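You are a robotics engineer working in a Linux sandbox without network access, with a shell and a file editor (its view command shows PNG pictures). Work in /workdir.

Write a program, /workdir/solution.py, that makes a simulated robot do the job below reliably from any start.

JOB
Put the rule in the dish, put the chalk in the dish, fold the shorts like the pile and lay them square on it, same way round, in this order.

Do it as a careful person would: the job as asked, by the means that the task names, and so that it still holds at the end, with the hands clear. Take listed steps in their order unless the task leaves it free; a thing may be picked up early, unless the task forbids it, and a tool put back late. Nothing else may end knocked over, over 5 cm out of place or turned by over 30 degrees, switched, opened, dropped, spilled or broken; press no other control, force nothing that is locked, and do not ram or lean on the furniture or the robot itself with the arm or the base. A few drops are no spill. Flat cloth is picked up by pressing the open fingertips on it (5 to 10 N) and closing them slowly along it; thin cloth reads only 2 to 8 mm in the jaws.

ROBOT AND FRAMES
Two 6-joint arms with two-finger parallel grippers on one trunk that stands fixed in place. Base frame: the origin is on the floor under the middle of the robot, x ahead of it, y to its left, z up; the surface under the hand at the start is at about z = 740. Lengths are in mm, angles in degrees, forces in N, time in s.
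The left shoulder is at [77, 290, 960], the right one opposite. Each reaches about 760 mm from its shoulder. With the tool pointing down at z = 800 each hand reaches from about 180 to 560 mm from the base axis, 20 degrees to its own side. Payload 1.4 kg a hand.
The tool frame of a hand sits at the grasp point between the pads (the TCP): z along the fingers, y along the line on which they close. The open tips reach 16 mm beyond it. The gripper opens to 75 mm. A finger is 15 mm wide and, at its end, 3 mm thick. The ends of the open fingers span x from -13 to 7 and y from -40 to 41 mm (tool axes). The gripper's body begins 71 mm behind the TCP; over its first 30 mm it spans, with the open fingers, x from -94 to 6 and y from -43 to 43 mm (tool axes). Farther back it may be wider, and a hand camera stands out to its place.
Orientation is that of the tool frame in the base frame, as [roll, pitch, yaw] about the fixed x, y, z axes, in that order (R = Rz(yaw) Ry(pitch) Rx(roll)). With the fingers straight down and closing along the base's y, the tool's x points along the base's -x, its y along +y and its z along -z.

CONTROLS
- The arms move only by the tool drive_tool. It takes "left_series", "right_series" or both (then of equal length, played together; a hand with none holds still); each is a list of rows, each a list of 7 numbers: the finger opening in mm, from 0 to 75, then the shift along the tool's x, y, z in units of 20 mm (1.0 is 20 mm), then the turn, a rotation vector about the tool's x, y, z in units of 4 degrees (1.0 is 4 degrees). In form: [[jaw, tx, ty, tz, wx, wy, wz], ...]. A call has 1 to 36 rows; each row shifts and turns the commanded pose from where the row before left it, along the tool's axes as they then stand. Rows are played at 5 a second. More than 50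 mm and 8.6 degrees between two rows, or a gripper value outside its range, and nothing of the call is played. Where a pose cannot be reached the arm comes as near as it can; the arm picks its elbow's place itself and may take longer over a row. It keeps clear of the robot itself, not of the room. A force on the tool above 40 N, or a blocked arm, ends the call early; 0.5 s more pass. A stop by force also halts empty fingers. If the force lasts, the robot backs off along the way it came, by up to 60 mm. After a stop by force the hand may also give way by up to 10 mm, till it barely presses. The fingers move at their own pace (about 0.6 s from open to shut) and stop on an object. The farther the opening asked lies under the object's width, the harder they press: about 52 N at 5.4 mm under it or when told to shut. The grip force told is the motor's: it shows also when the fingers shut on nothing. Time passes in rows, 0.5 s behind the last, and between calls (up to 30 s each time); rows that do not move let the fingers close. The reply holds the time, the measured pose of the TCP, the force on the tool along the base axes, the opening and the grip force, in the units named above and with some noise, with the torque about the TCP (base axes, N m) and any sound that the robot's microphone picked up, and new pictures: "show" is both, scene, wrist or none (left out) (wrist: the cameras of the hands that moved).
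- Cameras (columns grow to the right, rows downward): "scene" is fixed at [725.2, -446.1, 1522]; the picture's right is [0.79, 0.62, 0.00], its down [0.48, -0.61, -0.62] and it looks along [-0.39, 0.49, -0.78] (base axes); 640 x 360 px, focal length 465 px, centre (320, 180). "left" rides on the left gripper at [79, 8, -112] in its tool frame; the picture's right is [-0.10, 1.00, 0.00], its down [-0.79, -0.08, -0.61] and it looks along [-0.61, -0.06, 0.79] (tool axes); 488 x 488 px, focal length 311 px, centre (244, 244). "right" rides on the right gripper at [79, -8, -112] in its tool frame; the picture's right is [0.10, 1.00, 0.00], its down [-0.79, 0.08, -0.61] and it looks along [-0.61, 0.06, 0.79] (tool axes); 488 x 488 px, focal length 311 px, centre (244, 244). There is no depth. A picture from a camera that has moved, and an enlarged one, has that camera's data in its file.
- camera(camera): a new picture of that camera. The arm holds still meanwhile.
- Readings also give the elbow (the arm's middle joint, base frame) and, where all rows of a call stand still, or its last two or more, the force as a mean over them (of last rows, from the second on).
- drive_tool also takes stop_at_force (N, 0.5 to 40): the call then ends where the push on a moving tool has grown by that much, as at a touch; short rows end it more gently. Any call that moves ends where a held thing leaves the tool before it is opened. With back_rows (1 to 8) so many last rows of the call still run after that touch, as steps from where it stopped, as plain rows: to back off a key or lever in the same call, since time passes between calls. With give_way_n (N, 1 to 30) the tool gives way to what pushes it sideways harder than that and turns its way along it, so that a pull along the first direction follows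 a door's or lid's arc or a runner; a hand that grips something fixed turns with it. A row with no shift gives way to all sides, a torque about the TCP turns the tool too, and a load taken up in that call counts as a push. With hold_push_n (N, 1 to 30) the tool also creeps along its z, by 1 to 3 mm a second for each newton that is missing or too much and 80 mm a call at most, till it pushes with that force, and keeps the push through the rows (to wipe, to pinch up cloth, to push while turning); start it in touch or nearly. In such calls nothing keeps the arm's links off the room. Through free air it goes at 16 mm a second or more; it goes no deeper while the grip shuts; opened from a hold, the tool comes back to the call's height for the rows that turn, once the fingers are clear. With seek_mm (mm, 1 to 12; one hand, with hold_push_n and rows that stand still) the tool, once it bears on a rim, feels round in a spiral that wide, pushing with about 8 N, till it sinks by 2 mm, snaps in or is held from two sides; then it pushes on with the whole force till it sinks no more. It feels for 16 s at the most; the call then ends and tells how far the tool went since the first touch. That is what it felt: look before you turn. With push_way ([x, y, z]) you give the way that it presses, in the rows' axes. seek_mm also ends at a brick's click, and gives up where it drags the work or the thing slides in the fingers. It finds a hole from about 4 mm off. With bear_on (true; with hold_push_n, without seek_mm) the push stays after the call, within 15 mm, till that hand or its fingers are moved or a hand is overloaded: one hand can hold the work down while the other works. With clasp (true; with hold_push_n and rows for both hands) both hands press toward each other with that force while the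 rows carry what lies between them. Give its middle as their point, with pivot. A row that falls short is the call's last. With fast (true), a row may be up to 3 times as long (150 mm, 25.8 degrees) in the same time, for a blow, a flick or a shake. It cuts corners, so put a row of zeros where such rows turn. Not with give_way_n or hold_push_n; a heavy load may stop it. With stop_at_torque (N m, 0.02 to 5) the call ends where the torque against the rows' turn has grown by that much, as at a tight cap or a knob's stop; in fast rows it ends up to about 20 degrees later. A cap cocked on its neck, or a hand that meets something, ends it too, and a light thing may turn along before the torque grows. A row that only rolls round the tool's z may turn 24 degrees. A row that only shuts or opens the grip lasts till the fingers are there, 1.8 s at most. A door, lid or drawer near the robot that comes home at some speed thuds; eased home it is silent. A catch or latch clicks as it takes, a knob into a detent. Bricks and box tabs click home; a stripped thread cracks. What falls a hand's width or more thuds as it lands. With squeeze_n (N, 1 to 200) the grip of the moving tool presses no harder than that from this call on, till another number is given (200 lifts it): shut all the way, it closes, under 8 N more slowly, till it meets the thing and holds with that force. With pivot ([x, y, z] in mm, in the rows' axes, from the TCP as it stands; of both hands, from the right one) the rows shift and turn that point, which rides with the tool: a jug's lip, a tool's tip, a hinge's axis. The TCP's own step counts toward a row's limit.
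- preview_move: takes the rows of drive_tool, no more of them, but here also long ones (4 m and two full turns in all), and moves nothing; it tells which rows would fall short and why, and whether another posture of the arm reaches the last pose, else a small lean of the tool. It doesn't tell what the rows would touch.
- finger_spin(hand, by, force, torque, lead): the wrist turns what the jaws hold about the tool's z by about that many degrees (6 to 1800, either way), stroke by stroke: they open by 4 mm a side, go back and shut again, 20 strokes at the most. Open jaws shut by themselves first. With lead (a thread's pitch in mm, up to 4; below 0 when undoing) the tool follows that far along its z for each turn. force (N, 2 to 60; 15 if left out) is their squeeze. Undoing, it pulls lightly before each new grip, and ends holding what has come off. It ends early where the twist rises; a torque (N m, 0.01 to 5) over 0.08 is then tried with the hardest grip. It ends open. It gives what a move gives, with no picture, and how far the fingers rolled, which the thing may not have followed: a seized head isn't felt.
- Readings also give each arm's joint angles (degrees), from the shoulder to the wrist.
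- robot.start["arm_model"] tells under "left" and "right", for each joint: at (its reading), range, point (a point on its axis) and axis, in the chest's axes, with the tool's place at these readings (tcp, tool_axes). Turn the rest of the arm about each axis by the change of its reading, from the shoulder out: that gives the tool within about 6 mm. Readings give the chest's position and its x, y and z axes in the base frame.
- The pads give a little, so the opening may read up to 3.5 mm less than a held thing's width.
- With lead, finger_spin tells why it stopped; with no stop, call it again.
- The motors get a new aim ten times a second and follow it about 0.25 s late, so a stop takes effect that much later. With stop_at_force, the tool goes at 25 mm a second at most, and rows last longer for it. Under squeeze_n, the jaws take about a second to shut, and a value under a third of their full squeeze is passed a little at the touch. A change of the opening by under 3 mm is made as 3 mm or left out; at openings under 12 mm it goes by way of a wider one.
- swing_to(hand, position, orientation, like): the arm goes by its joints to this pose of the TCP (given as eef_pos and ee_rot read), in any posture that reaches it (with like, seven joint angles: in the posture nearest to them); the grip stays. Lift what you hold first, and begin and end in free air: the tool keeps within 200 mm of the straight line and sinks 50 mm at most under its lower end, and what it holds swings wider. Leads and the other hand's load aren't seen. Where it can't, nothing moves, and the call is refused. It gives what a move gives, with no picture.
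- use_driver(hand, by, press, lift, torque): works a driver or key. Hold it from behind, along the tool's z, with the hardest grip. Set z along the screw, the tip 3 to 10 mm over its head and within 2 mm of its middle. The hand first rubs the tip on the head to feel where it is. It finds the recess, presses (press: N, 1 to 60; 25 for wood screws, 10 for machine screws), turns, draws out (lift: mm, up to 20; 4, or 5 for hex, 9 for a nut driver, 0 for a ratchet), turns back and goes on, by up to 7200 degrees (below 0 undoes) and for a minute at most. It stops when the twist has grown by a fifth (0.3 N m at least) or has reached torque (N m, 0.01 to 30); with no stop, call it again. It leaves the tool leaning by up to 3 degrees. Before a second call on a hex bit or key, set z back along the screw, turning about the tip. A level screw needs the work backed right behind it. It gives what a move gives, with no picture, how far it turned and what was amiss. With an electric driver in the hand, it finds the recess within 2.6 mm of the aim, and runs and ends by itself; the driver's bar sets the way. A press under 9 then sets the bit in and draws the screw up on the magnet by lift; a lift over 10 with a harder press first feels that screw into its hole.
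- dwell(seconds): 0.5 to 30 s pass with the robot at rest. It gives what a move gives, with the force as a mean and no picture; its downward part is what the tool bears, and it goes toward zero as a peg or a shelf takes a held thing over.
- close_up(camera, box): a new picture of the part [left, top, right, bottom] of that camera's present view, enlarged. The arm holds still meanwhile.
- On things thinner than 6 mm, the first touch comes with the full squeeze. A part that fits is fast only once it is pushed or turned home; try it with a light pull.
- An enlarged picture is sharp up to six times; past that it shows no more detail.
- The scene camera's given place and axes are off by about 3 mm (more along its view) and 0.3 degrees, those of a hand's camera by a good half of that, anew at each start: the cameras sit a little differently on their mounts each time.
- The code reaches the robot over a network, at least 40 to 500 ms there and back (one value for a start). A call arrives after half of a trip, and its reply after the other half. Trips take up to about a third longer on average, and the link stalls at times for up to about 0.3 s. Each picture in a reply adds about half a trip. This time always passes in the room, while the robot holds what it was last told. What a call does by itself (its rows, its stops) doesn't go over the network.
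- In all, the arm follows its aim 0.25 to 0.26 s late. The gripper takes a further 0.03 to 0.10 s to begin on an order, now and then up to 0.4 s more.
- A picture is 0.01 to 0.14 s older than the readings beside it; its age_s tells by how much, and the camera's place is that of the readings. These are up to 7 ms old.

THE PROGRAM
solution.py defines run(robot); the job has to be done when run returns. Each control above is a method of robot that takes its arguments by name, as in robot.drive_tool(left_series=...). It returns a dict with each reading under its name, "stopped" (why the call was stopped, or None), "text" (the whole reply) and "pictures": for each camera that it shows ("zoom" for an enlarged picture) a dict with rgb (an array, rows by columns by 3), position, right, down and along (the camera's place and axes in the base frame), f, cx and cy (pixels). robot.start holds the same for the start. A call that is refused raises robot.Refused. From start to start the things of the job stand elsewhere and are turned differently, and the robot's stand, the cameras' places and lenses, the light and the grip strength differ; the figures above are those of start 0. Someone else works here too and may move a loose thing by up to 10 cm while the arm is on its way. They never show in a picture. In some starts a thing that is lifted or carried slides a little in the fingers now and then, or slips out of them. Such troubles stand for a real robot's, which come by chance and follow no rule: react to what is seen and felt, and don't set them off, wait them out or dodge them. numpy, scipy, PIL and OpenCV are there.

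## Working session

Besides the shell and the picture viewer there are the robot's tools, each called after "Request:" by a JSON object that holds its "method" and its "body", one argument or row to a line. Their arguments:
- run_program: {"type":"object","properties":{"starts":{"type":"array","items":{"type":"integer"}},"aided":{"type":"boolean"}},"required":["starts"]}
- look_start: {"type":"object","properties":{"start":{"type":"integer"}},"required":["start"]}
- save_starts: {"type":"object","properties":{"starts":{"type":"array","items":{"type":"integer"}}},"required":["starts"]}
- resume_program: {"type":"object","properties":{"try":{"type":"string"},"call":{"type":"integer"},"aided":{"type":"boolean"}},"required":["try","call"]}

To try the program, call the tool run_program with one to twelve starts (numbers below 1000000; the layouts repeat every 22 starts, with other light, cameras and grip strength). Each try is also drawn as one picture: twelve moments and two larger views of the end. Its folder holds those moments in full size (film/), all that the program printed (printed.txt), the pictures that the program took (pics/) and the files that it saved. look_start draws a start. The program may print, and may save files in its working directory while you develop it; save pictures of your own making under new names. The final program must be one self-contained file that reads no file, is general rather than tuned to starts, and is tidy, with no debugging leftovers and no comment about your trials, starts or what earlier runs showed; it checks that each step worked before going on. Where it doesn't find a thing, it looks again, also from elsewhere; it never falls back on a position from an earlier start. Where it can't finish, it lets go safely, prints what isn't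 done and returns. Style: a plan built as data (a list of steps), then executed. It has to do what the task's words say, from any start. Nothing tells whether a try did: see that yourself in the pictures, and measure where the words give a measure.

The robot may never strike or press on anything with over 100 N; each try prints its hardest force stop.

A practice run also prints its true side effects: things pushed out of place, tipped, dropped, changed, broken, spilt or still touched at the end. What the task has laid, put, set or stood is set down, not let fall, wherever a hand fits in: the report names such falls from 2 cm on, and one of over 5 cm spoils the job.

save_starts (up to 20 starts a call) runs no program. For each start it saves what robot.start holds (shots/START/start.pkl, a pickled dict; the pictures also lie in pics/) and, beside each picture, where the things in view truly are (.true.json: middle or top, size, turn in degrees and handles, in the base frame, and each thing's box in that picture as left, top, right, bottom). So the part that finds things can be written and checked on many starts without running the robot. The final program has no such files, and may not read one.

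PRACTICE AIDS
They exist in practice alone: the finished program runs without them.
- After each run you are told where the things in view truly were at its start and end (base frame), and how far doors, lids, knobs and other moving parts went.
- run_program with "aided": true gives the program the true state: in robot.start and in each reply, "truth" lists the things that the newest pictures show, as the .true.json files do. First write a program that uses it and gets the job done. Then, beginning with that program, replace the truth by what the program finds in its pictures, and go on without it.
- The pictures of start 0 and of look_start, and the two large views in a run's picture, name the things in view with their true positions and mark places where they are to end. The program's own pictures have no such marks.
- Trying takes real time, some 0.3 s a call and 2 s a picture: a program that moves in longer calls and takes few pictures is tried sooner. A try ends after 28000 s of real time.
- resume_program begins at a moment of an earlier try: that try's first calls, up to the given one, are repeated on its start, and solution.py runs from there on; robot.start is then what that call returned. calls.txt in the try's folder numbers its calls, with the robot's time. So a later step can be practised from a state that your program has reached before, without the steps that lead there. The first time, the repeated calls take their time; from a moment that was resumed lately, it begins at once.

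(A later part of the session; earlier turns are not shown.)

```bash
cd /workdir; cat src/f_cloth.py
```

```text
# ---------------------------------------------------------------- folding

Grip = namedtuple('Grip', 'along frame')      # a place of the left side seam, and where that part of it lies


def pinch(hands, side, force, highest):
    """Presses the open fingertips on cloth, unless they land on something higher, and closes them along it."""
    hands.touch(side, force)
    if hands.pose(side).tip[2] > highest:
        return False
    hands.grip(side, 0, 5, squeeze_n=20, **hands.pressing(side, force))
    return hands.holds(side)


def carry(hands, stations, step):
    """Moves hands that hold cloth through stations (a pose for each), and makes sure that they still do."""
    keys = {side: [station[side] for station in stations] for side in stations[0]}
    if hands.move(keys, step) or not all(hands.holds(side, .3) for side in keys):
        raise Failed('the cloth has slipped out of the fingers')


def stroke(hands, start, shift):
    """Slides cloth by pressing the open fingertips of the left hand on it, from the frame start on."""
    pose = hands.arms['left'].reach(raised(start.origin, TABLE + 6), start.angle, 10, jaw=75, level=20.)
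    hands.travel(left=backed(pose, 30, 70))
    hands.settle(left=backed(pose, 0, 12))
    hands.touch('left', 8)
    goal = hands.pose('left').tip[:2] + shift
    for _ in range(4):
        rest = goal - hands.pose('left').tip[:2]
        if rest @ shift < 3 * norm(shift):
            break
        pose = hands.aimed('left')
        hands.move(dict(left=[pose._replace(tip=pose.tip + raised(rest, 0))]), 6., **hands.pressing('left', 8))
    hands.move(dict(left=[backed(hands.pose('left'), 0, 5), backed(hands.pose('left'), 0, 70)]), 15.)


def seam_place(job, side, inset=0.):
    """The frame at the place of the left side seam that a hand is to take, or that far within."""
    along, frame = job.grips[side]
    return frame.moved(along, job.shorts.side(along) - inset)


def locate_grip(job, side, sights, off):
    """Fits a grip to its corner of the shorts, which is off by about that much, and keeps it in the hand's reach."""
    shorts, frame = job.shorts, job.grips[side].frame
    best = dict(left=shorts.hem + 55, right=shorts.waist - 72)[side]
    near = norm(shorts.points - [best, shorts.side(best)]) < 150
    frame = track(sights, frame, [(shorts.points[near], shorts.normals[near])], TABLE + 4, first_gate=off + 15,
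                  trust=(off, off, off / 6))[0]
    for along in np.arange(best, 0, -4 * np.sign(best)):
        job.grips[side] = Grip(along, frame)
        lean = job.hands.arms[side].lean(raised(seam_place(job, side, 10).origin, TABLE + 18), frame.angle, 30, -2,
                                         level=30., floor=TABLE + 28)
        if lean and lean[1] <= 0:
            return


def gap_to_dish(job):
    """How far the dish stands from the place of the left hand."""
    corners = np.array([[1, 1], [1, -1], [-1, -1], [-1, 1]]) * [DISH.length / 2, DISH.width / 2]
    rim = job.places[DISH].world(np.linspace(corners, np.roll(corners, 1, 0), 40).reshape(-1, 2))
    rim = seam_place(job, 'left').local(rim)
    return rim[np.abs(rim[:, 0]) < 25, 1].min(initial=np.inf)


def make_room(job):
    """Finds the shorts anew, and slides them till both hands can get at their left side seam."""
    hands, shorts = job.hands, job.shorts
    hands.park('left')
    for _ in range(7):
        sights = look_at_corners(hands, job.frame.world(shorts.points))
        job.frame = track(sights, job.frame, [(shorts.points, shorts.normals)], TABLE + 4, first_gate=110)[0]
        job.places[DISH] = spot(sights, DISH) or job.places[DISH]
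        for side in SIDES:
            job.grips[side] = Grip(0., job.frame)
            locate_grip(job, side, sights, 30.)
        too_far, gap = shorts.waist - TUNE['far'] - job.grips['right'].along, gap_to_dish(job)
        print('   need', round(too_far), round(gap, 1), job.grips)
        if too_far > 0:
            stroke(hands, job.frame.moved(*TUNE['at']), -min(.6 * too_far + 15, 80) * job.frame.u)
        elif gap < FINGER_ROOM:
            stroke(hands, seam_place(job, 'left', 62), (gap - FINGER_ROOM - 12) * job.frame.v)
        else:
            return
    raise Failed('the hands find no room at the side of the shorts')


def take_edge(job, side, pitch):
    """Pinches up the left side seam. Tells how much cloth there is between the grip and the middle line."""
    hands = job.hands
    for opening, depth in EDGE_BITES:
        def above():
            place = seam_place(job, side, depth - opening / 2)
            return hands.arms[side].reach(raised(place.origin, TABLE + 18), place.angle, pitch, -2, opening,
                                          level=30., floor=TABLE + 28)

        hands.travel(**{side: backed(above(), 30, 70, 75)})
        locate_grip(job, side, hands.look(side), 12.)
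        hands.settle(**{side: above()})
        if pinch(hands, side, 7, TABLE + 14):
            hands.move({side: [backed(hands.aimed(side), 0, 25)]}, rest=2)
            if hands.holds(side, 1.5):
                return job.shorts.side(job.grips[side].along) - depth
        hands.grip(side, opening)
        hands.withdraw(side)
    raise Failed(f'the {side} hand gets no hold of the shorts')


def fold_lengthwise(job):
    """Lays the left half over the right half, by its side seam."""
    hands, shorts = job.hands, job.shorts
    span = {side: take_edge(job, side, pitch) for side, pitch in zip(SIDES, (-5, 30))}

    def grips(frame, places, left_roll, *right_lean):
        """The poses of both hands, at places (shift along the seam, v, height) in a frame."""
        tips = {side: raised(frame.world([job.grips[side].along + u, v]), TABLE + height)
                for side, (u, v, height) in places.items()}
        return {side: hands.arms[side].reach(tips[side], frame.angle + yaw, pitch, roll, short=100)
                for side, (yaw, pitch, roll) in zip(SIDES, ((0, 2, left_roll), right_lean))}

    def lifted(out, up, slope):
        """Both grips in one plane of that slope, the left one at these parts of its span."""
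        way = np.array([0, np.cos(np.radians(slope)), np.sin(np.radians(slope))])
        return {side: span['left'] * np.array([0, out, up]) - (span['left'] - span[side]) * way for side in SIDES}

    def over(part):
        """That part of the way from above the middle line down to the right side seam."""
        arc = (1 + TUNE['bulge'] * part * (1 - part)) * np.array([0, -part, 1 - part])
        return {side: (span[side] - 8) * arc + part * np.array(TUNE[side]) + 20 * UP for side in SIDES}

    # Lifting the seam slides the shorts to the left, where the left hand can follow them down again.
    # The right hand is turned outward meanwhile, so that the seam cannot catch on its camera.
    goal = Frame(*FOLDING_PLACE)
    midway = Frame((job.frame.origin + goal.origin) / 2, (job.frame.angle + goal.angle) / 2)
    carry(hands, [grips(job.frame, lifted(1, .36, 20), -10, 12, 30, 0),
                  grips(midway, lifted(.85, .71, 45), -35, 24, 30, 0),
                  grips(goal, lifted(.63, .95, 62), -50, 28, 30, 0)], 30.)
    carry(hands, [grips(goal, over(part), -65, 28, 30, -5) for part in (0, .25, .5)], 25.)
    job.frame = track(hands.look(*SIDES, 'scene'), goal, [shorts.right_half()], TABLE + 4, first_gate=70)[0]
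    carry(hands, [grips(job.frame, over(.75), -64, 24, 32, -15), grips(job.frame, over(1), -62, 20, 36, TUNE['rr'])], 15.)
    landing = grips(job.frame, over(1), -62, TUNE['ry'], 40, TUNE['rr'])
    hands.settle(**landing)

    # The strip that was in the jaws stands up: the open fingers stroke it outward and flat.
    opened = {side: Pose(raised(pose.tip[:2], TABLE + TUNE['h'] + 15 * abs(pose.axes[2, 1])), pose.axes, 30)
              for side, pose in landing.items()}
    hands.settle(**opened)
    hands.move({side: [pose._replace(tip=pose.tip + raised(-out * job.frame.v, up)) for out, up in ((70, 0), (80, 30))]
                for side, pose in opened.items()}, 12.)
    hands.withdraw(*SIDES)
    hands.park(*SIDES)


def locate_halved(job):
    """Finds where the halved shorts lie, and makes sure that they are halved."""
    hands, shorts = job.hands, job.shorts
    sights = []
    for side, target, offset in (('right', [-120, -260], [60, 0]), ('right', [220, -170], [-120, -20]),
                                 ('left', [180, -20], [-100, 20]), ('left', [-100, -40], [40, 20])):
        sights += hands.look_at(side, raised(job.frame.world(target), TABLE), raised(offset @ job.frame.axes, 340))
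        if target[0] * (side == 'right' or -1) > 0:
            hands.park(side)
    job.frame = track(sights, job.frame, [shorts.right_half()], TABLE + 4, first_gate=90)[0]
    outline = job.frame.local(patches(sights, TABLE + 8)[0])
    print('halved', outline.min(0), outline.max(0), [np.median(outline[(outward(outline)[:, 1] > .9) & (abs(outline[:, 0] - u) < 30), 1]) for u in (40, 140, 240)])


def fold_across(job):
    """Lifts the halved shorts by the crease till the legs hang, and lays them back on their legs."""
    hands, shorts, frame = job.hands, job.shorts, job.frame
    crease = shorts.waist - job.pile.length + TUNE['crease']
    legs = crease - shorts.hem
    places = dict(left=(crease + TUNE['skew'], -40.), right=(crease - TUNE['skew'], 30 - shorts.side(crease)))
    pitch = dict(left=32, right=12)

    def grips(ahead, height, roll, jaw=None):
        return {side: hands.arms[side].reach(raised(frame.moved(u=ahead).world(places[side]), TABLE + height),
                                             frame.angle - 87, pitch[side], roll, jaw, level=1 + 20 * (roll == 0))
                for side in SIDES}

    hands.travel(**grips(0, 90, 0, 75))
    hands.settle(**grips(0, 28, 0))
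    for side in SIDES:
        if not pinch(hands, side, 12, TABLE + 30):
            raise Failed(f'the {side} hand gets no hold of the crease')
    carry(hands, [grips(ahead * legs, height * legs, roll)
                  for ahead, height, roll in ((.14, .3, 10), (.54, .7, 40), (.92, 1.06, 65))], 20.)
    carry(hands, [grips(ahead * legs, height * legs, roll)
                  for ahead, height, roll in ((.92, .93, 65), (.7, .75, 65), (.44, .5, 60), (.09, .14, 55))], 15.)
    hands.move(dict(left=[backed(hands.aimed('left'), 0, 5, 40)]), rest=3)
    hands.withdraw('left')
    # A first short pull takes up the slack for the tow.
    pose = hands.aimed('right')
    carry(hands, [dict(right=pose._replace(tip=pose.tip + raised([-20, -20] @ frame.axes, 0)))], 15.)
    job.frame = frame.moved(shorts.waist - 25, -20)
```

```bash
cd /workdir; cat src/g_pile.py src/h_plan.py; cat dev/e22.py; cat dev/mk.sh
```

```text
# ---------------------------------------------------------------- the pile
# Folded shorts have their frame where spine and waistband meet; u and v point away from them.

Pile = namedtuple('Pile', 'frame length top outline')


def straight_edges(shorts, spine=230):
    """That much of the spine of folded shorts, and the edge of their waistband."""
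    return [straight([-spine, 0], [-12, 0]), straight([0, -12], [0, 12 - shorts.side(shorts.waist - 15)])]


def measure_pile(job):
    """Finds the pile: where its top pair lies, which way round, and how long it is folded."""
    hands, height, sights = job.hands, TABLE + 24, []

    def outline():
        return next((patch for patch in patches(sights, height)
                     if job.frame.local(patch.mean(0))[1] < -job.shorts.width - 50), None)

    for target in ((430, -750), (430, -600), (620, -700), (280, -820)):
        sights += hands.look_at('right', raised(target, height), [-130, 30, 380])
        if outline() is not None:
            break
    else:
        raise Failed('the pile is not to be seen')
    for way in np.array([[1, 1], [1, -1], [-1, -1], [-1, 1]]):
        corner = outline()[(outline() @ way).argmax()]
        sights += hands.look_at('right', raised(corner - 40 * way, height), raised([-60, 40] - 50 * way, 360))
    middle, _, angle = cv2.minAreaRect(outline().astype(np.float32))
    # The folded pair leaves one corner of its rectangle empty: beside the waistband, away from the spine.
    frame = min((Frame(middle, wrap(angle + turn)) for turn in range(0, 360, 90)),
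                key=lambda frame: (frame.local(outline()) @ [1, -1]).max())
    if abs(wrap(frame.angle - job.frame.angle)) > 45:
        raise Failed('the pile is turned too far for the shorts to be laid on it the same way round')
    frame = frame.moved(*frame.local(outline()).max(0))
    for edge, offset in (([-130, -30], [-30, -100]), ([-30, -90], [-140, 0]), ([-40, -40], [-100, -90])):
        sights += hands.look_at('right', raised(frame.world(edge), height), raised(offset @ frame.axes, 330))
    frame, _, height = track(sights, frame, straight_edges(job.shorts), height - 4, rise=1.5, least_slope=.05)
    local = frame.local(outline())
    job.pile = Pile(frame.moved(3, 6, 1.3), 3 - np.median(local[outward(local)[:, 0] < -.9, 0]), height + 11, outline())


def watch_folded(job, slant, sure):
    """Brings the frame of the towed shorts up to date. They swing more than they stretch along their diagonal."""
    hands, diagonal = job.hands, Frame([0, 0], slant)
    target, base = raised(job.frame.world([-50, -60]), TABLE), hands.arms['left'].base
    place = base + (target[:2] - base) * min(560 / norm(target[:2] - base), .9)
    sights = hands.look_at('left', target, raised(place - target[:2], 340)) + hands.look('scene')
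    edges = [tuple(map(diagonal.local, edge)) for edge in straight_edges(job.shorts, 150)]
    job.frame = track(sights, job.frame.moved(turn=slant), edges, TABLE + 9, doubt=4., rise=3.,
                      trust=(sure, 40., 5.))[0].moved(turn=-slant)


def plan_tow(start, angle, grip, goal, base):
    """The way of a grip that tows folded shorts like a trailer into the goal frame: its points and their turn.

    grip is the place of the grip in the frame of the shorts.
    """
    corners = np.array([[0, 0], [-280, 0], [-280, -290], [0, -200]])
    climb = np.diff(np.interp(np.linspace(goal.local(start)[1], grip[1], 31), [-160, -20], [TRAILER_CLIMB, 0]))

    def tow(choice):
        length, sways = choice[0] / 30, np.interp(np.linspace(0, 4, 30), range(5), choice[1:])
        turns = climb + np.degrees(length * np.sin(np.radians(sways)) / TRAILER_LENGTH)
        pulls = np.radians(angle + np.cumsum(turns) - turns / 2 + heading(grip) + TRAILER_SKEW + sways)
        return start + length * np.cumsum(np.c_[np.cos(pulls), np.sin(pulls)], axis=0), angle + np.cumsum(turns)

    def faults(choice):
        points, angles = tow(choice)
        misses = Frame(points[-1], angles[-1]).world(corners - grip) - goal.world(corners)
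        u, v = goal.local(points).T
        foul = np.maximum(HEM_CLEARANCE - u, 0) * np.interp(v, [-70, -30, 10, 50], [0, 1, 1, 0])
        return np.r_[misses.ravel(), choice[1:] / 14, np.diff(choice[1:]) / 20, foul / 4,
                     np.maximum(norm(points - base) - TOW_REACH, 0) / 2]

    first = np.r_[norm(goal.world(grip) - start) + 1, np.zeros(5)]
    return tow(least_squares(faults, first, bounds=([0] + [-55] * 5, [2000] + [55] * 5), x_scale=10.).x)


def lay_on_pile(job):
    """Tows the folded shorts by the outer end of their crease up onto the pile."""
    hands, arm, pile = job.hands, job.hands.arms['right'], job.pile
    grips = []
    slant = heading(-job.frame.local(hands.pose('right').tip))
    for _ in range(20):
        start, height = np.split(hands.pose('right').tip, [2])
        if norm(job.frame.origin - pile.frame.origin) > 110:
            watch_folded(job, slant, 8. if grips else 40.)
            if height < TABLE + 45 or not grips:
                grips.append(job.frame.local(start))
        slant = heading(-np.mean(grips, 0))
        grip = Frame([0, 0], slant).world([-norm(np.mean(grips, 0)) - 4, 0])
        angle = heading(job.frame.origin - start) - slant
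        points, angles = plan_tow(start, angle, grip, pile.frame.moved(*TUNE['goal']), arm.base)
        pace = norm(points[1] - points[0])
        count = len(points) if pace * len(points) < 70 else int(min(70 / pace, len(points) / 2))
        print('   tow', hands.robot.n(), 'grip', grip, 'to go', round(pace * len(points)), 'angle', round(angles[count - 1], 1), 'end', round(angles[-1] - pile.frame.angle, 1))
        heights = np.interp(-pile.frame.local(points)[:, 1], [-190, -40, 120, 230],
                            [TABLE + 28, TABLE + TUNE['lift'], TABLE + TUNE['lift'], pile.top + 28])
        stations = [dict(right=arm.reach(raised(point, height), angle - 88, 12, 55, short=40, floor=height + 10, room=5))
                    for point, angle, height in list(zip(points, angles, heights))[count - 1::-int(20 / pace) - 1][::-1]]
        carry(hands, stations, 22.)
        if count == len(points):
            hands.settle(**stations[-1])
        tip = hands.pose('right').tip
        drawn_up = max(tip[2] - TABLE - 50, 0) / 2      # lifted cloth spans less ground
        job.frame = Frame(tip[:2], angles[count - 1]).moved(*grip * (drawn_up / norm(grip) - 1))
        if count == len(points):
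            break
    hands.move(dict(right=[backed(hands.aimed('right'), 0, 5, 40)]), rest=3)
    hands.withdraw('right')
    hands.park(*SIDES)


def locate_on_pile(job):
    """Finds the folded shorts on the pile: seen aslant across them, their edges hide those below."""
    pile, height, sights = job.pile, job.pile.top + 14, []
    for edge, offset in (([-130, -40], [0, -200]), ([-40, -100], [-200, 0]), ([-60, -60], [-170, -170])):
        sights += job.hands.look_at('right', raised(pile.frame.world(edge), height), raised(offset @ pile.frame.axes, 260))
    job.frame = track(sights, pile.frame, straight_edges(job.shorts), height, rise=3., least_slope=.6)[0]
# ---------------------------------------------------------------- the plan

Step = namedtuple('Step', 'words action arguments', defaults=[()])

PLAN = [
    Step('look the table over', survey),
    Step('put the rule in the dish', put_in_dish, (RULE, True)),
    Step('put the chalk in the dish', put_in_dish, (CHALK, False)),
    Step('make room at the side of the shorts', make_room),
    Step('fold the shorts lengthwise', fold_lengthwise),
    Step('check that fold', locate_halved),
    Step('measure the pile', measure_pile),
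    Step('fold the shorts across', fold_across),
    Step('lay the shorts on the pile', lay_on_pile),
]


def let_go(hands):
    """Sets down whatever is held, and takes the hands away."""
    for side in SIDES:
        try:
            if hands.holds(side):
                hands.touch(side, 4)
                hands.grip(side, min(hands.arms[side].width + 25, 75))
            if hands.pose(side).tip[2] < TABLE + 120:
                hands.withdraw(side)
        except (Failed, hands.robot.Refused) as trouble:
            print(f'The {side} hand is not clear: {trouble}')


def run(robot):
    job = Job(robot)
    for index, step in enumerate(PLAN):
        try:
            step.action(job, *step.arguments)
        except (Failed, robot.Refused) as trouble:
            print(f'Stopped, because {trouble}. Not done: ' + '; '.join(step.words for step in PLAN[index:]) + '.')
            let_go(job.hands)
            return
    print('The job is done.')
TUNE = dict(bulge=.4, left=(-8, -1, 0), right=(12, -8, 0), rr=-25, ry=6, h=26, lift=95, skew=2, crease=0, goal=(-3, -3), far=100, at=(-30, 75))
def pile_truth(job):
    p = job.hands.robot.truth['pile1']; return Frame(p['centre'][:2], p['yaw'] + 90).moved(139, 158.5)
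def ints(a): return np.round(a).astype(int).tolist()
def report2(job):
    t = job.hands.robot.truth['work shorts']; P = np.array(t['own_corners'] + [t['neck']]); f = Frame(P[4, :2], heading(P[4] - P[2]) - 90)
    print('S2 result', f, 'corners', ints(f.local(np.array(t['corners']))), 'own', ints(f.local(P[:4])), 'top', t['top_z'])
def report4(job, tag):
    t = job.hands.robot.truth['work shorts']; f = pile_truth(job); g = job.pile.frame; P = np.array(t['own_corners'] + [t['neck']])
    print(tag, 'corners', ints(f.local(np.array(t['corners']))), 'own', ints(f.local(P)), 'z', ints(P[:, 2]), 'top', t['top_z'], '| seen', g.local(job.frame.origin), round(job.frame.angle - g.angle, 1), 'pile est', f.local(g.origin), round(g.angle - f.angle, 1), round(job.pile.length))
def setup(v): TUNE.update(ry=[4, 16][v % 2])
SKIP = ()
def body(job):
    setup(variant('a')); print('TUNE', TUNE)
    for k in range(getattr(job, 'done', 0), len(PLAN)):
        step = PLAN[k]; name = step.action.__name__
        if name in SKIP: continue
        step.action(job, *step.arguments); job.done = k + 1
        if name in ('make_room', 'fold_lengthwise', 'fold_across'): snap(job, (480, -170, 750), 200)
        if name == 'fold_lengthwise': report1(job)
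        if name == 'fold_across': report2(job)
        print(name, job.frame, job.pile and job.pile[:3]); checkpoint(job, name)
    g = job.pile.frame
    snap(job, (*g.world([-130, -150]), 780), 200)
    locate_on_pile(job); job.hands.look_at('right', raised(g.world([-139, -158]), 780), [-40, 40, 400]); report4(job, 'LAID')
#!/bin/bash
cd /workdir; rm -f /tmp/variant_*; cat src/*.py dev/devlib.py "$@" > solution.py; python3 -m py_compile solution.py; date
```

```bash
cd /workdir; cat src/c_vision.py
```

```text
# ---------------------------------------------------------------- pictures

Rim = namedtuple('Rim', 'points normals slopes blur')


class FixedCamera:
    """The scene camera: its error is a small shift and turn."""

    spread = np.r_[[3.] * 3, np.radians([.3] * 3)]
    jitter = spread / 100

    def __init__(self):
        self.error = np.zeros(6)

    def camera_chain(self, place):
        return free_screws(place), np.zeros(6)


class Sight:
    """A picture, sorted into cloth, bare table and bright colours, with its camera's true place."""

    def __init__(self, picture, holder, balls):
        self.holder, self.slack = holder, np.zeros(6)
        self.focal, self.centre = picture['f'], np.array([picture['cx'], picture['cy']])
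        self.read_place = np.array(picture['position'])
        self.read_axes = np.c_[picture['right'], picture['down'], picture['along']]
        screws, self.sag = holder.camera_chain(self.read_place)
        self.screws = np.r_[screws, free_screws(self.read_place)]
        self.correct()

        image = cv2.GaussianBlur(picture['rgb'].astype(np.float32), (0, 0), .9)
        pale = image.min(-1)
        white = np.median(image[pale >= np.percentile(pale, 94)], axis=0)
        if white.min() < .8 * white.max():
            white = np.full(3, 210, np.float32)
        self.hue, self.saturation, self.value = cv2.split(cv2.cvtColor(image / white, cv2.COLOR_RGB2HSV))
        self.cloth = self.coloured(CLOTH_HUES, .16, .08) & (self.saturation < .7)
        robot = np.zeros(pale.shape, np.uint8)
        for (right, down, depth), radius in zip((balls[:, :3] - self.read_place) @ self.read_axes, balls[:, 3]):
            if depth > radius:
                middle = self.centre + self.focal * np.array([right, down]) / depth
                cv2.circle(robot, middle.astype(int).tolist(), int(self.focal * radius / depth), 1, -1)
        self.bare = (self.saturation < .2) & (self.value > .36) & ~self.coloured(CLOTH_HUES, .06) & (robot == 0)

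    def correct(self):
        turn, shift, _ = chain(self.screws, np.r_[self.holder.error + self.sag, self.slack])
        self.place, self.axes = turn @ self.read_place + shift, turn @ self.read_axes

    def coloured(self, hues, saturation=.42, value=.15):
        mask = (self.hue >= hues[0]) & (self.hue < hues[1]) & (self.saturation > saturation) & (self.value > value)
        return cv2.morphologyEx(mask.astype(np.uint8), cv2.MORPH_OPEN, np.ones((3, 3))) > 0

    def ground(self, pixels, z):
        """Where the rays through these pixels meet the level z."""
        rays = raised((pixels + .5 - self.centre) / self.focal, 1.) @ self.axes.T
        return self.place[:2] + rays[..., :2] * (z - self.place[2]) / np.minimum(rays[..., 2:], -.01)

    def pixels(self, points):
        seen = (points - self.place) @ self.axes
        return self.centre - .5 + self.focal * seen[..., :2] / np.maximum(seen[..., 2:], 1.)

    @staticmethod
    def at(mask, pixels):
        column, row = np.moveaxis(np.round(pixels).astype(int), -1, 0)
        inside = (row >= 0) & (row < mask.shape[0]) & (column >= 0) & (column < mask.shape[1])
        return inside & mask[row * inside, column * inside]

    def rim(self, z, doubt=2.5, radius=3.):
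        """Where cloth borders on the bare table, for rounded edges at height z, give or take doubt."""
        pixels, outward = [np.zeros((0, 2))], [np.zeros((0, 2))]
        for contour in cv2.findContours(self.cloth.astype(np.uint8), cv2.RETR_LIST, cv2.CHAIN_APPROX_NONE)[0]:
            if len(contour) > 60:
                line = gaussian_filter1d(contour[:, 0].astype(float), 2.5, axis=0, mode='wrap')
                normal = (np.roll(line, -2, 0) - np.roll(line, 2, 0))[:, ::-1] * [-1, 1]
                normal /= norm(normal)[:, None] + 1e-9
                clear = self.at(self.bare, line + 4 * normal) | self.at(self.bare, line + 7 * normal)
                pixels.append((line + .5 * normal)[clear][::3])
                outward.append(normal[clear][::3])
        pixels, outward = np.vstack(pixels), np.vstack(outward)
        points = self.ground(pixels, z)
        normals = (self.ground(pixels + outward[:, ::-1] * [-1, 1], z) - points)[:, ::-1] * [-1, 1]
        normals /= norm(normals)[:, None] + 1e-9
        grain = ((self.ground(pixels + outward, z) - points) * normals).sum(1)
        normals *= np.sign(grain)[:, None]
        slopes = ((points - self.place[:2]) * normals).sum(1) / (self.place[2] - z)
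        points = points - normals * (radius * (np.hypot(1, slopes) - 1))[:, None]
        blur = np.sqrt(1 + (.6 * grain) ** 2 + (doubt * slopes) ** 2)
        good = (np.abs(slopes) < 2.5) & (np.abs(grain) < 6)
        return Rim(points[good], normals[good], slopes[good], blur[good])

    def box(self, thing, z=TABLE):
        """The frame of a thing that stands at height z, if the picture shows all of it."""
        mask = cv2.morphologyEx(self.coloured(thing.hues).astype(np.uint8), cv2.MORPH_CLOSE, np.ones((5, 5)))
        parts = sorted(cv2.findContours(mask, cv2.RETR_EXTERNAL, cv2.CHAIN_APPROX_SIMPLE)[0],
                       key=cv2.contourArea, reverse=True)[:3]
        for contour in parts + [np.vstack(parts[:count]) for count in range(2, len(parts) + 1)]:
            hull = cv2.convexHull(contour)[:, 0]
            low, high = (self.ground(hull, level).astype(np.float32) for level in (z, z + thing.height))
            area, shared = cv2.intersectConvexConvex(low, high)
            if area > 0:
                middle, (length, width), angle = cv2.minAreaRect(shared)
                if length < width:
                    length, width, angle = width, length, angle + 90
                frame = Frame(middle, wrap(angle, 180))
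                if shared[:, 0, 0].min() < PLATE[0] - 10 and .75 * thing.length < length < thing.length:
                    frame, length = frame.moved(u=(length - thing.length) / 2), thing.length    # end under the plate
                if (-14 < length - thing.length < 10 and abs(width - thing.width) < 9
                        and (WORKSPACE[0] < middle).all() and (middle < WORKSPACE[1]).all()):
                    return frame
        return None

    def shows(self, thing, frame):
        """Whether the thing's colour is seen along much of the place where it is thought to lie."""
        line = frame.world(np.linspace([-thing.length / 2, 0], [thing.length / 2, 0], 20))
        return self.at(self.coloured(thing.hues), self.pixels(raised(line, TABLE + thing.height * .7))).mean() > .55

    def agrees(self, thing, frame):
        """Whether the picture shows no bare table where the thing is thought to stand, and it nowhere else."""
        half = np.array([thing.length, thing.width]) / 2
        inner = frame.world(np.mgrid[-1:1:15j, -1:1:15j].reshape(2, -1).T * (half - 8))
        pixels = np.argwhere(self.coloured(thing.hues))[::7, ::-1]
        beyond = np.min([(np.abs(frame.local(self.ground(pixels, z))) - half).max(1)
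                         for z in (TABLE, TABLE + thing.height / 2, TABLE + thing.height)], axis=0)
        return (len(pixels) > 50 and ((beyond > 9) & (beyond < 120)).mean() < .02
                and self.at(self.bare, self.pixels(raised(inner, TABLE + thing.height))).mean() < .03)


def pairs(rim, points, normals, gate):
    """For each point of a rim, the nearest given point that faces the same way, and whether it is near."""
    distance, nearest = cKDTree(np.c_[points, normals * gate * 1.5]).query(np.c_[rim.points, rim.normals * gate * 1.5])
    return nearest, distance < gate + 6


def calibrate(sights, within=None, gates=(50, 40, 30, 20, 12, 8, 5, 5)):
    """Finds the errors of arms and scene camera that make all sights agree on the cloth's outline."""
    holders = list(dict.fromkeys(sight.holder for sight in sights))
    parts = [holder.error for holder in holders] + [sight.slack for sight in sights]
    spread = np.concatenate([holder.spread for holder in holders] + [sight.holder.jitter for sight in sights])
    columns = np.split(np.arange(len(spread)), np.cumsum([len(part) for part in parts])[:-1])
    for gate in gates:
        views = []
        for index, sight in enumerate(sights):
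            rim = sight.rim(TABLE + 4)
            if within is not None:
                rim = Rim(*(part[within(rim.points)] for part in rim))
            if len(rim.points) > 10:
                plane = raised(rim.normals, rim.slopes)
                own = np.r_[columns[holders.index(sight.holder)], columns[len(holders) + index]]
                effects = np.zeros((len(plane), len(spread)))
                effects[:, own] = np.c_[np.cross(raised(rim.points, TABLE + 4), plane), plane] @ sight.screws.T
                views.append((rim, effects))
        matrix, pull = np.diag(spread ** -2), -np.concatenate(parts) / spread ** 2
        for index, (rim, effects) in enumerate(views):
            for other, other_effects in views[:index]:
                nearest, near = pairs(rim, other.points, other.normals, gate)
                misses = ((rim.points - other.points[nearest]) * rim.normals).sum(1)
                noise = rim.blur ** 2 + other.blur[nearest] ** 2
                weights = near / (noise + misses ** 2 * noise / (noise + gate ** 2 / 9)) / (3 * len(views))
                rows = effects - other_effects[nearest]
                matrix += rows.T @ (rows * weights[:, None])
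                pull -= rows.T @ (misses * weights)
        change = np.linalg.solve(matrix, pull)
        for part, own in zip(parts, columns):
            part += change[own]
        for sight in sights:
            sight.correct()


def patches(sights, z=TABLE + 4, cell=2.):
    """The outlines of the patches of cloth that the sights show at height z, the largest first."""
    plan = np.stack(np.meshgrid(*(np.arange(low, high, cell) for low, high in WORKSPACE.T)), -1)
    points, votes = raised(plan, z), 0.
    for sight in sights:
        pixels = sight.pixels(points)
        sharpness = (sight.focal * (sight.place[2] - z) / norm(points - sight.place) ** 2) ** 2
        votes += sharpness * (sight.at(sight.cloth, pixels) * 1. - sight.at(sight.bare, pixels))
    mask = cv2.morphologyEx((votes > 0).astype(np.uint8), cv2.MORPH_OPEN, np.ones((5, 5)))
    contours = sorted(cv2.findContours(mask, cv2.RETR_EXTERNAL, cv2.CHAIN_APPROX_NONE)[0], key=cv2.contourArea)
    return [WORKSPACE[0] + cell * gaussian_filter1d(contour[:, 0].astype(float), 1.5, axis=0, mode='wrap')
            for contour in contours[::-1] if cv2.contourArea(contour) * cell ** 2 > 15000]


def outward(outline):
    """The outward normals of a closed outline."""
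    normals = (np.roll(outline, -3, 0) - np.roll(outline, 3, 0))[:, ::-1] * [-1, 1]
    return normals / norm(normals)[:, None] * np.sign((normals * (outline - outline.mean(0))).sum())


def straight(first, last):
    """The points of a straight edge and its normals, which point to its left."""
    points = np.linspace(first, last, int(norm(np.subtract(last, first)) / 2) + 2)
    return points, np.tile(Frame(first, heading(points[1] - points[0])).v, (len(points), 1))


def track(sights, frame, edges, z, doubt=2.5, rise=1., least_slope=-3., first_gate=40., trust=(40., 40., 10.)):
    """Moves a frame till its edges (points, normals) lie on the rims of cloth that the sights show.

    The edges lie at height z, all of them give or take rise, each one give or take doubt.
    trust is how far the frame's u, v and angle may be off beforehand.
    Returns the frame, how unsure these three still are, and the edges' height.
    """
    points, normals = (np.vstack(part) for part in zip(*edges))
    rim = Rim(*(np.concatenate(part) for part in zip(*(sight.rim(z, doubt) for sight in sights))))
    rim = Rim(*(part[rim.slopes > least_slope] for part in rim))
    moved, prior = np.zeros(4), np.diag(np.r_[trust, rise] ** -2.)
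    for gate in np.geomspace(first_gate, 5, 9):
        seen = rim._replace(points=frame.local(rim.points - moved[3] * rim.slopes[:, None] * rim.normals),
                            normals=rim.normals @ frame.axes.T)
        nearest, near = pairs(seen, points, normals, gate)
        on, facing = points[nearest], normals[nearest]
        misses = ((seen.points - on) * facing).sum(1)
        weights = near / (rim.blur ** 2 + misses ** 2 * rim.blur ** 2 / (rim.blur ** 2 + gate ** 2 / 9)) / 10
        rows = np.c_[facing, np.radians(on[:, 0] * facing[:, 1] - on[:, 1] * facing[:, 0]), rim.slopes]
        unsure = np.linalg.inv(prior + rows.T @ (rows * weights[:, None]))
        change = unsure @ (rows.T @ (misses * weights) - prior @ moved)
        frame, moved = frame.moved(*change[:3]), moved + change
    return frame, np.sqrt(np.diag(unsure))[:3], z + moved[3]


class Shorts:
    """The shape of shorts that lie open, in a frame at the crotch with u toward the waist."""

    def __init__(self, outline):
        tree, middle = cKDTree(outline), outline.mean(0)

        def lopsided(guess):
            frame = Frame(middle, guess[0]).moved(v=guess[1])
            return np.minimum(tree.query(frame.world(frame.local(outline[::4]) * [1, -1]))[0], 20).mean()

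        first = min(((angle, 0.) for angle in range(-90, 90, 3)), key=lopsided)
        fit = minimize(lopsided, first, method='Nelder-Mead', options=dict(initial_simplex=first + 3 * np.eye(3, 2)))
        frame = Frame(middle, fit.x[0]).moved(v=fit.x[1])
        local = frame.local(outline)
        self.frame = frame.moved(u=local[np.abs(local[:, 1]) < 4, 0].min())
        self.points = self.frame.local(outline)
        self.normals = outward(self.points)
        self.waist = np.median(self.points[(self.normals[:, 0] > .9) & (np.abs(self.points[:, 1]) < 150), 0])
        self.width = np.abs(self.points[:, 1]).max()
        seam = self.points[(self.normals[:, 1] > .6) & (self.points[:, 1] > self.width / 2)]
        self.seam = seam[np.argsort(seam[:, 0])]
        self.hem = self.seam[0, 0]
        self.lie_open = fit.fun < 6 and self.hem < -80 and abs(self.frame.angle) < 35

    def side(self, u):
        """How far the left side seam lies from the middle line."""
        return np.interp(u, *self.seam.T)

    def right_half(self):
        keep = self.points[:, 1] < -110
        return self.points[keep], self.normals[keep]
```

```bash
cd /workdir; cat src/d_hands.py src/e_things.py
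```

```text
# ---------------------------------------------------------------- moving

class Hands:
    """Moves both arms in true poses and takes pictures."""

    def __init__(self, robot):
        self.robot, self.scene = robot, FixedCamera()
        self.arms = {side: Arm(robot.start, side) for side in SIDES}
        self.jaws = {side: 75. for side in SIDES}

    def pose(self, side):
        return self.arms[side].true(self.arms[side].joints)

    def aimed(self, side):
        """The pose that a hand was last told to take."""
        return self.arms[side].true(self.arms[side].command)

    def holds(self, side, least=1.):
        return self.jaws[side] == 0 and self.arms[side].width > least

    def look(self, *cameras):
        balls = np.vstack([arm.balls() for arm in self.arms.values()])
        return [Sight(self.robot.camera(camera=name)['pictures'][name], self.arms.get(name, self.scene), balls)
                for name in cameras]

    def look_at(self, side, target, offset):
        """Takes a picture of target from about that far off, if the hand can get there."""
        pose = self.arms[side].aim(target, target + offset, self.arms[SIDES[side == 'left']])
        if pose is None:
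            return []
        self.travel(**{side: pose})
        return self.look(side)

    def play(self, rows, **options):
        """Plays rows of any number. Tells why they stopped early, if so."""
        for first in range(0, len(next(iter(rows.values()))), 36):
            reply = self.robot.drive_tool(**{side + '_series': series[first:first + 36]
                                             for side, series in rows.items()}, **options)
            for arm in self.arms.values():
                arm.read(reply)
            if reply['stopped']:
                break
        for arm in map(self.arms.get, rows):
            if reply['stopped'] or 'out of reach' in reply['text'] and np.abs(arm.joints - arm.command).max() > .07:
                arm.command = arm.joints
            elif 'hold_push_n' in options:
                arm.rebase(UP * (arm.forward(arm.joints)[0] - arm.forward(arm.command)[0]))
        return reply['stopped']

    def move(self, keys, step=30., by_joints=False, rest=0, **options):
        """Drives the hands through their lists of key poses, in step, then lets them rest for some rows."""
        keys = {side: [self.aimed(side), *poses] for side, poses in keys.items()}
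        counts = np.max([[self.arms[side].count(first, last, step, by_joints) for first, last in zip(poses, poses[1:])]
                         for side, poses in keys.items()], axis=0)
        rows = {}
        for side, poses in keys.items():
            arm, way, jaws = self.arms[side], [self.arms[side].command], []
            for first, last, count in zip(poses, poses[1:], counts):
                self.jaws[side] = self.jaws[side] if last.jaw is None else float(last.jaw)
                way += list(arm.between(first, last, count, by_joints)[1:])
                jaws += [self.jaws[side]] * count
            shifts, turns = arm.steps(way + way[-1:] * rest)
            rows[side] = np.c_[jaws + jaws[-1:] * rest, shifts / 20, turns / 4].tolist()
            arm.command = way[-1]
        return self.play(rows, **options)

    def travel(self, **goals):
        """Swings the hands through free air."""
        if self.move({side: [goal] for side, goal in goals.items()}, 38., by_joints=True):
            raise Failed('a hand was stopped on its way')

    def settle(self, step=30., **goals):
        """Goes straight to poses in free air, and makes up for what the soft joints stay behind."""
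        for _ in range(3):
            stopped = self.move({side: [goal] for side, goal in goals.items()}, step, rest=3)
            misses = {side: self.pose(side).tip - goal.tip for side, goal in goals.items()}
            if stopped or max(map(norm, misses.values())) < 4.5:
                return stopped
            for side, miss in misses.items():
                self.arms[side].rebase(.6 * miss)

    def grip(self, side, jaw, rows=4, **options):
        self.jaws[side] = float(jaw)
        return self.play({side: [[self.jaws[side]] + [0.] * 6] * rows}, **options)

    def pressing(self, side, force):
        """The options of a call in which the hand presses down with this force."""
        return dict(hold_push_n=force, push_way=(-self.pose(side).axes[2]).tolist())

    def touch(self, side, force):
        """Lets the hand sink until it bears on something."""
        for _ in range(6):
            height = self.pose(side).tip[2]
            self.grip(side, self.jaws[side], 3, **self.pressing(side, force))
            if height - self.pose(side).tip[2] < 4:
                return
        raise Failed(f'the {side} hand finds nothing under it')

    def withdraw(self, *sides):
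        """Draws open hands back along their fingers, and up."""
        self.move({side: [backed(self.aimed(side), 40, 15), backed(self.aimed(side), 60, 70)] for side in sides})

    def park(self, *sides):
        self.travel(**{side: Pose(np.array(PARKED[side][:3]), tool_axes(*PARKED[side][3:]), 75) for side in sides})


# ---------------------------------------------------------------- looking the table over

class Job:
    """The hands, and what is known of the table."""

    def __init__(self, robot):
        self.hands = Hands(robot)
        self.places = {}      # last seen frame of each small thing
        self.in_dish = []     # those that have been put in the dish
        self.shorts = None    # their shape
        self.frame = None     # where they lie
        self.grips = {}       # where the hands are to take them
        self.pile = None


def look_at_corners(hands, outline, inset=110):
    sights = []
    for side, sign in zip(SIDES, (1, -1)):
        for ahead in (-1, 1):
            corner = raised(outline[(outline @ [ahead, sign]).argmax()], TABLE)
            sights += hands.look_at(side, corner, [-inset * ahead, -inset * sign, 330])
        hands.park(side)
    return sights


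def survey(job):
    """Looks the table over from many postures, which also tells how far the arms' readings are off."""
    hands = job.hands
    hands.park(*SIDES)
    sights = hands.look('scene', *SIDES)
    for side in SIDES:
        for view in SURVEY[side]:
            hands.travel(**{side: Pose(np.array(view[:3]), tool_axes(*view[3:]), 75)})
            sights += hands.look(side)
        hands.park(side)
    calibrate(sights)
    for inset in (110, 200):
        outline = next(iter(patches(sights)), None)
        if outline is None:
            raise Failed('no cloth is to be seen')
        sights += look_at_corners(hands, outline, inset)
        tree = cKDTree(patches(sights)[0])
        calibrate(sights, lambda points: tree.query(points)[0] < 15, (12, 8, 5, 5))
        job.shorts = Shorts(patches(sights)[0])
        if job.shorts.lie_open:
            job.frame = job.shorts.frame
            for thing in (RULE, CHALK, DISH):
                job.places[thing] = spot(sights, thing)
            return
    raise Failed('the shorts do not lie open and flat with their legs toward the robot')


# ---------------------------------------------------------------- rule and chalk

Hold = namedtuple('Hold', 'pitch along')


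def spot(sights, thing, z=TABLE):
    """Where the nearest of the sights that show a thing whole has it, or None."""
    seen = [(norm(raised(frame.origin, z) - sight.place) / sight.focal, frame)
            for sight in sights for frame in [sight.box(thing, z)] if frame]
    return min(seen, key=lambda pair: pair[0])[1] if seen else None


def find(job, *things):
    """Looks for things with the empty left hand: where they were last seen, then all over the table."""
    found = {}
    for thing in things:
        last = job.places[thing]
        targets = ([last.origin] if last else []) + [(x, y) for y in (200, -50) for x in (330, 600)]
        views = [(target, offset) for target in targets for offset in ([-80, 0, 330], [60, -130, 330])]
        while thing not in found:
            if not views:
                raise Failed(f'the {thing.name} is not to be seen')
            target, offset = views.pop(0)
            sights = job.hands.look_at('left', raised(target, TABLE), offset) + job.hands.look('scene')
            found.update({other: frame for other in things for frame in [spot(sights, other)] if frame})
    job.places.update(found)


def corners_in_dish(job, thing):
    """A thing's corners in the frame of the dish, or None if it does not lie within it."""
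    corners = np.array([[1, 1], [1, -1], [-1, 1], [-1, -1]]) * [thing.length / 2, thing.width / 2]
    corners = job.places[DISH].local(job.places[thing].world(corners))
    return corners if (np.abs(corners) < [DISH.length / 2, DISH.width / 2]).all() else None


def grasp(arm, frame, z, alongs=(0,), pitch=0.):
    """The least leaning pose whose fingers close across frame, and how it holds what lies there."""
    choices = []
    for way in (frame, frame.moved(turn=180)):
        for along in alongs:
            tip = raised(way.world([along, 0]), z)
            lean = arm.lean(tip, way.angle, pitch, level=3., floor=z + 20)
            if lean:
                pose = Pose(tip, tool_axes(way.angle, *lean), None)
                twist = np.degrees(arm.solve(tip, pose.axes)[0][5])
                cost = (lean[0] - pitch) ** 2 + 3 * lean[1] ** 2 + 2 * along ** 2 + (twist / 8) ** 2
                choices.append((cost, pose, Hold(lean[0], along)))
    if not choices:
        raise Failed(f'the left hand cannot reach {frame.origin.round()}')
    return min(choices, key=lambda choice: choice[0])[1:]


def pick_up(job, thing):
    """Closes in on a thing under the hand's eye and lifts it. Tells how it is held, or None."""
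    hands, arm = job.hands, job.hands.arms['left']
    alongs = np.linspace(-1, 1, 7) * (thing.length / 2 - 12)
    floor = TABLE + (0 if corners_in_dish(job, thing) is None else DISH_FLOOR)
    for attempt in range(4):
        aimed = job.places[thing]
        pose, hold = grasp(arm, aimed, floor + GRIP_HEIGHT, alongs)
        tilt = abs(pose.axes[2, 1])
        hands.travel(left=backed(pose, 60, 60, 75))
        hands.move(dict(left=[backed(pose, 20, 20 + 40 * tilt)]), rest=2)
        sight = hands.look('left')[0]
        job.places[thing] = sight.box(thing, floor) or aimed
        if norm(job.places[thing].origin - aimed.origin) < 12:
            break
    if not sight.shows(thing, job.places[thing]):
        return None
    opening = thing.width + 28 - 12 * tilt
    pose = Pose(pose.tip + raised(job.places[thing].origin - aimed.origin, 0), pose.axes, opening)
    hands.settle(left=backed(pose, 0, 24 + tilt * opening / 2, opening))
    if not hands.move(dict(left=[backed(pose, 0, tilt * opening / 3)]), 10., stop_at_force=25):
        hands.grip('left', 0, 7, squeeze_n=30)
        lifted = backed(hands.aimed('left'), 0, CARRY_HEIGHT)
        if -5 < arm.width - thing.width < 10 and not hands.move(dict(left=[lifted]), 15.) and hands.holds('left', 10):
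            return hold
    return None


def set_down(job, thing, side, hold):
    """Carries the held thing low over the table and sets it down lengthwise on one side of the dish."""
    hands, arm = job.hands, job.hands.arms['left']
    start = hands.aimed('left')
    for _ in range(3):
        dish = job.places[DISH]
        outward_by = np.clip(PLATE[0] + DISH.length / 2 - dish.origin[0], 0, (DISH.length - thing.length) / 2 - 10)
        place = dish.moved(outward_by, side * DISH.width / 5.2)
        pose, placing = grasp(arm, place, TABLE + DISH_FLOOR + GRIP_HEIGHT, [hold.along], hold.pitch)
        dip = abs(np.sin(np.radians(hold.pitch - placing.pitch))) * (thing.length / 2 + abs(hold.along))
        stopped = hands.move(dict(left=[backed(pose, 0, CARRY_HEIGHT + dip)]), 22., by_joints=True, rest=2)
        if stopped or not hands.holds('left', 10):
            return
        if hands.look('left')[0].agrees(DISH, dish):
            job.places[thing] = place
            hands.settle(12., left=backed(pose, 0, 14 + dip))
            if dip > 4:
                # Held lightly, a slanting thing swivels flat in the fingers as its low end meets the dish.
                hands.move(dict(left=[backed(pose, 0, 3)]), 6., squeeze_n=6)
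            hands.touch('left', 4)
            return
        if hands.move(dict(left=[start]), 22., by_joints=True):
            return
        watched = hands.look_at('right', raised(dish.origin, TABLE), [40, -280, 330]) + hands.look('scene', 'left')
        job.places[DISH] = spot(watched, DISH) or dish
        hands.park('right')
    hands.touch('left', 4)


def put_in_dish(job, thing, leave_room):
    """Puts a thing in the dish, clear of what is there. With leave_room, it has to end in one half of it."""
    hands = job.hands
    for _ in range(7):
        find(job, DISH, thing, *job.in_dish)
        corners = corners_in_dish(job, thing)
        if corners is not None and (not leave_room or np.abs(corners[:, 1].mean()) > np.ptp(corners[:, 1]) / 2):
            job.in_dish.append(thing)
            return
        taken = sum(job.places[DISH].local(job.places[other].origin)[1] for other in job.in_dish)
        hold = pick_up(job, thing)
        if hold:
            set_down(job, thing, -1 if taken >= 0 else 1, hold)
        hands.grip('left', max(hands.jaws['left'], thing.width + 12))
        hands.withdraw('left')
    raise Failed(f'the {thing.name} does not get into the dish')
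```

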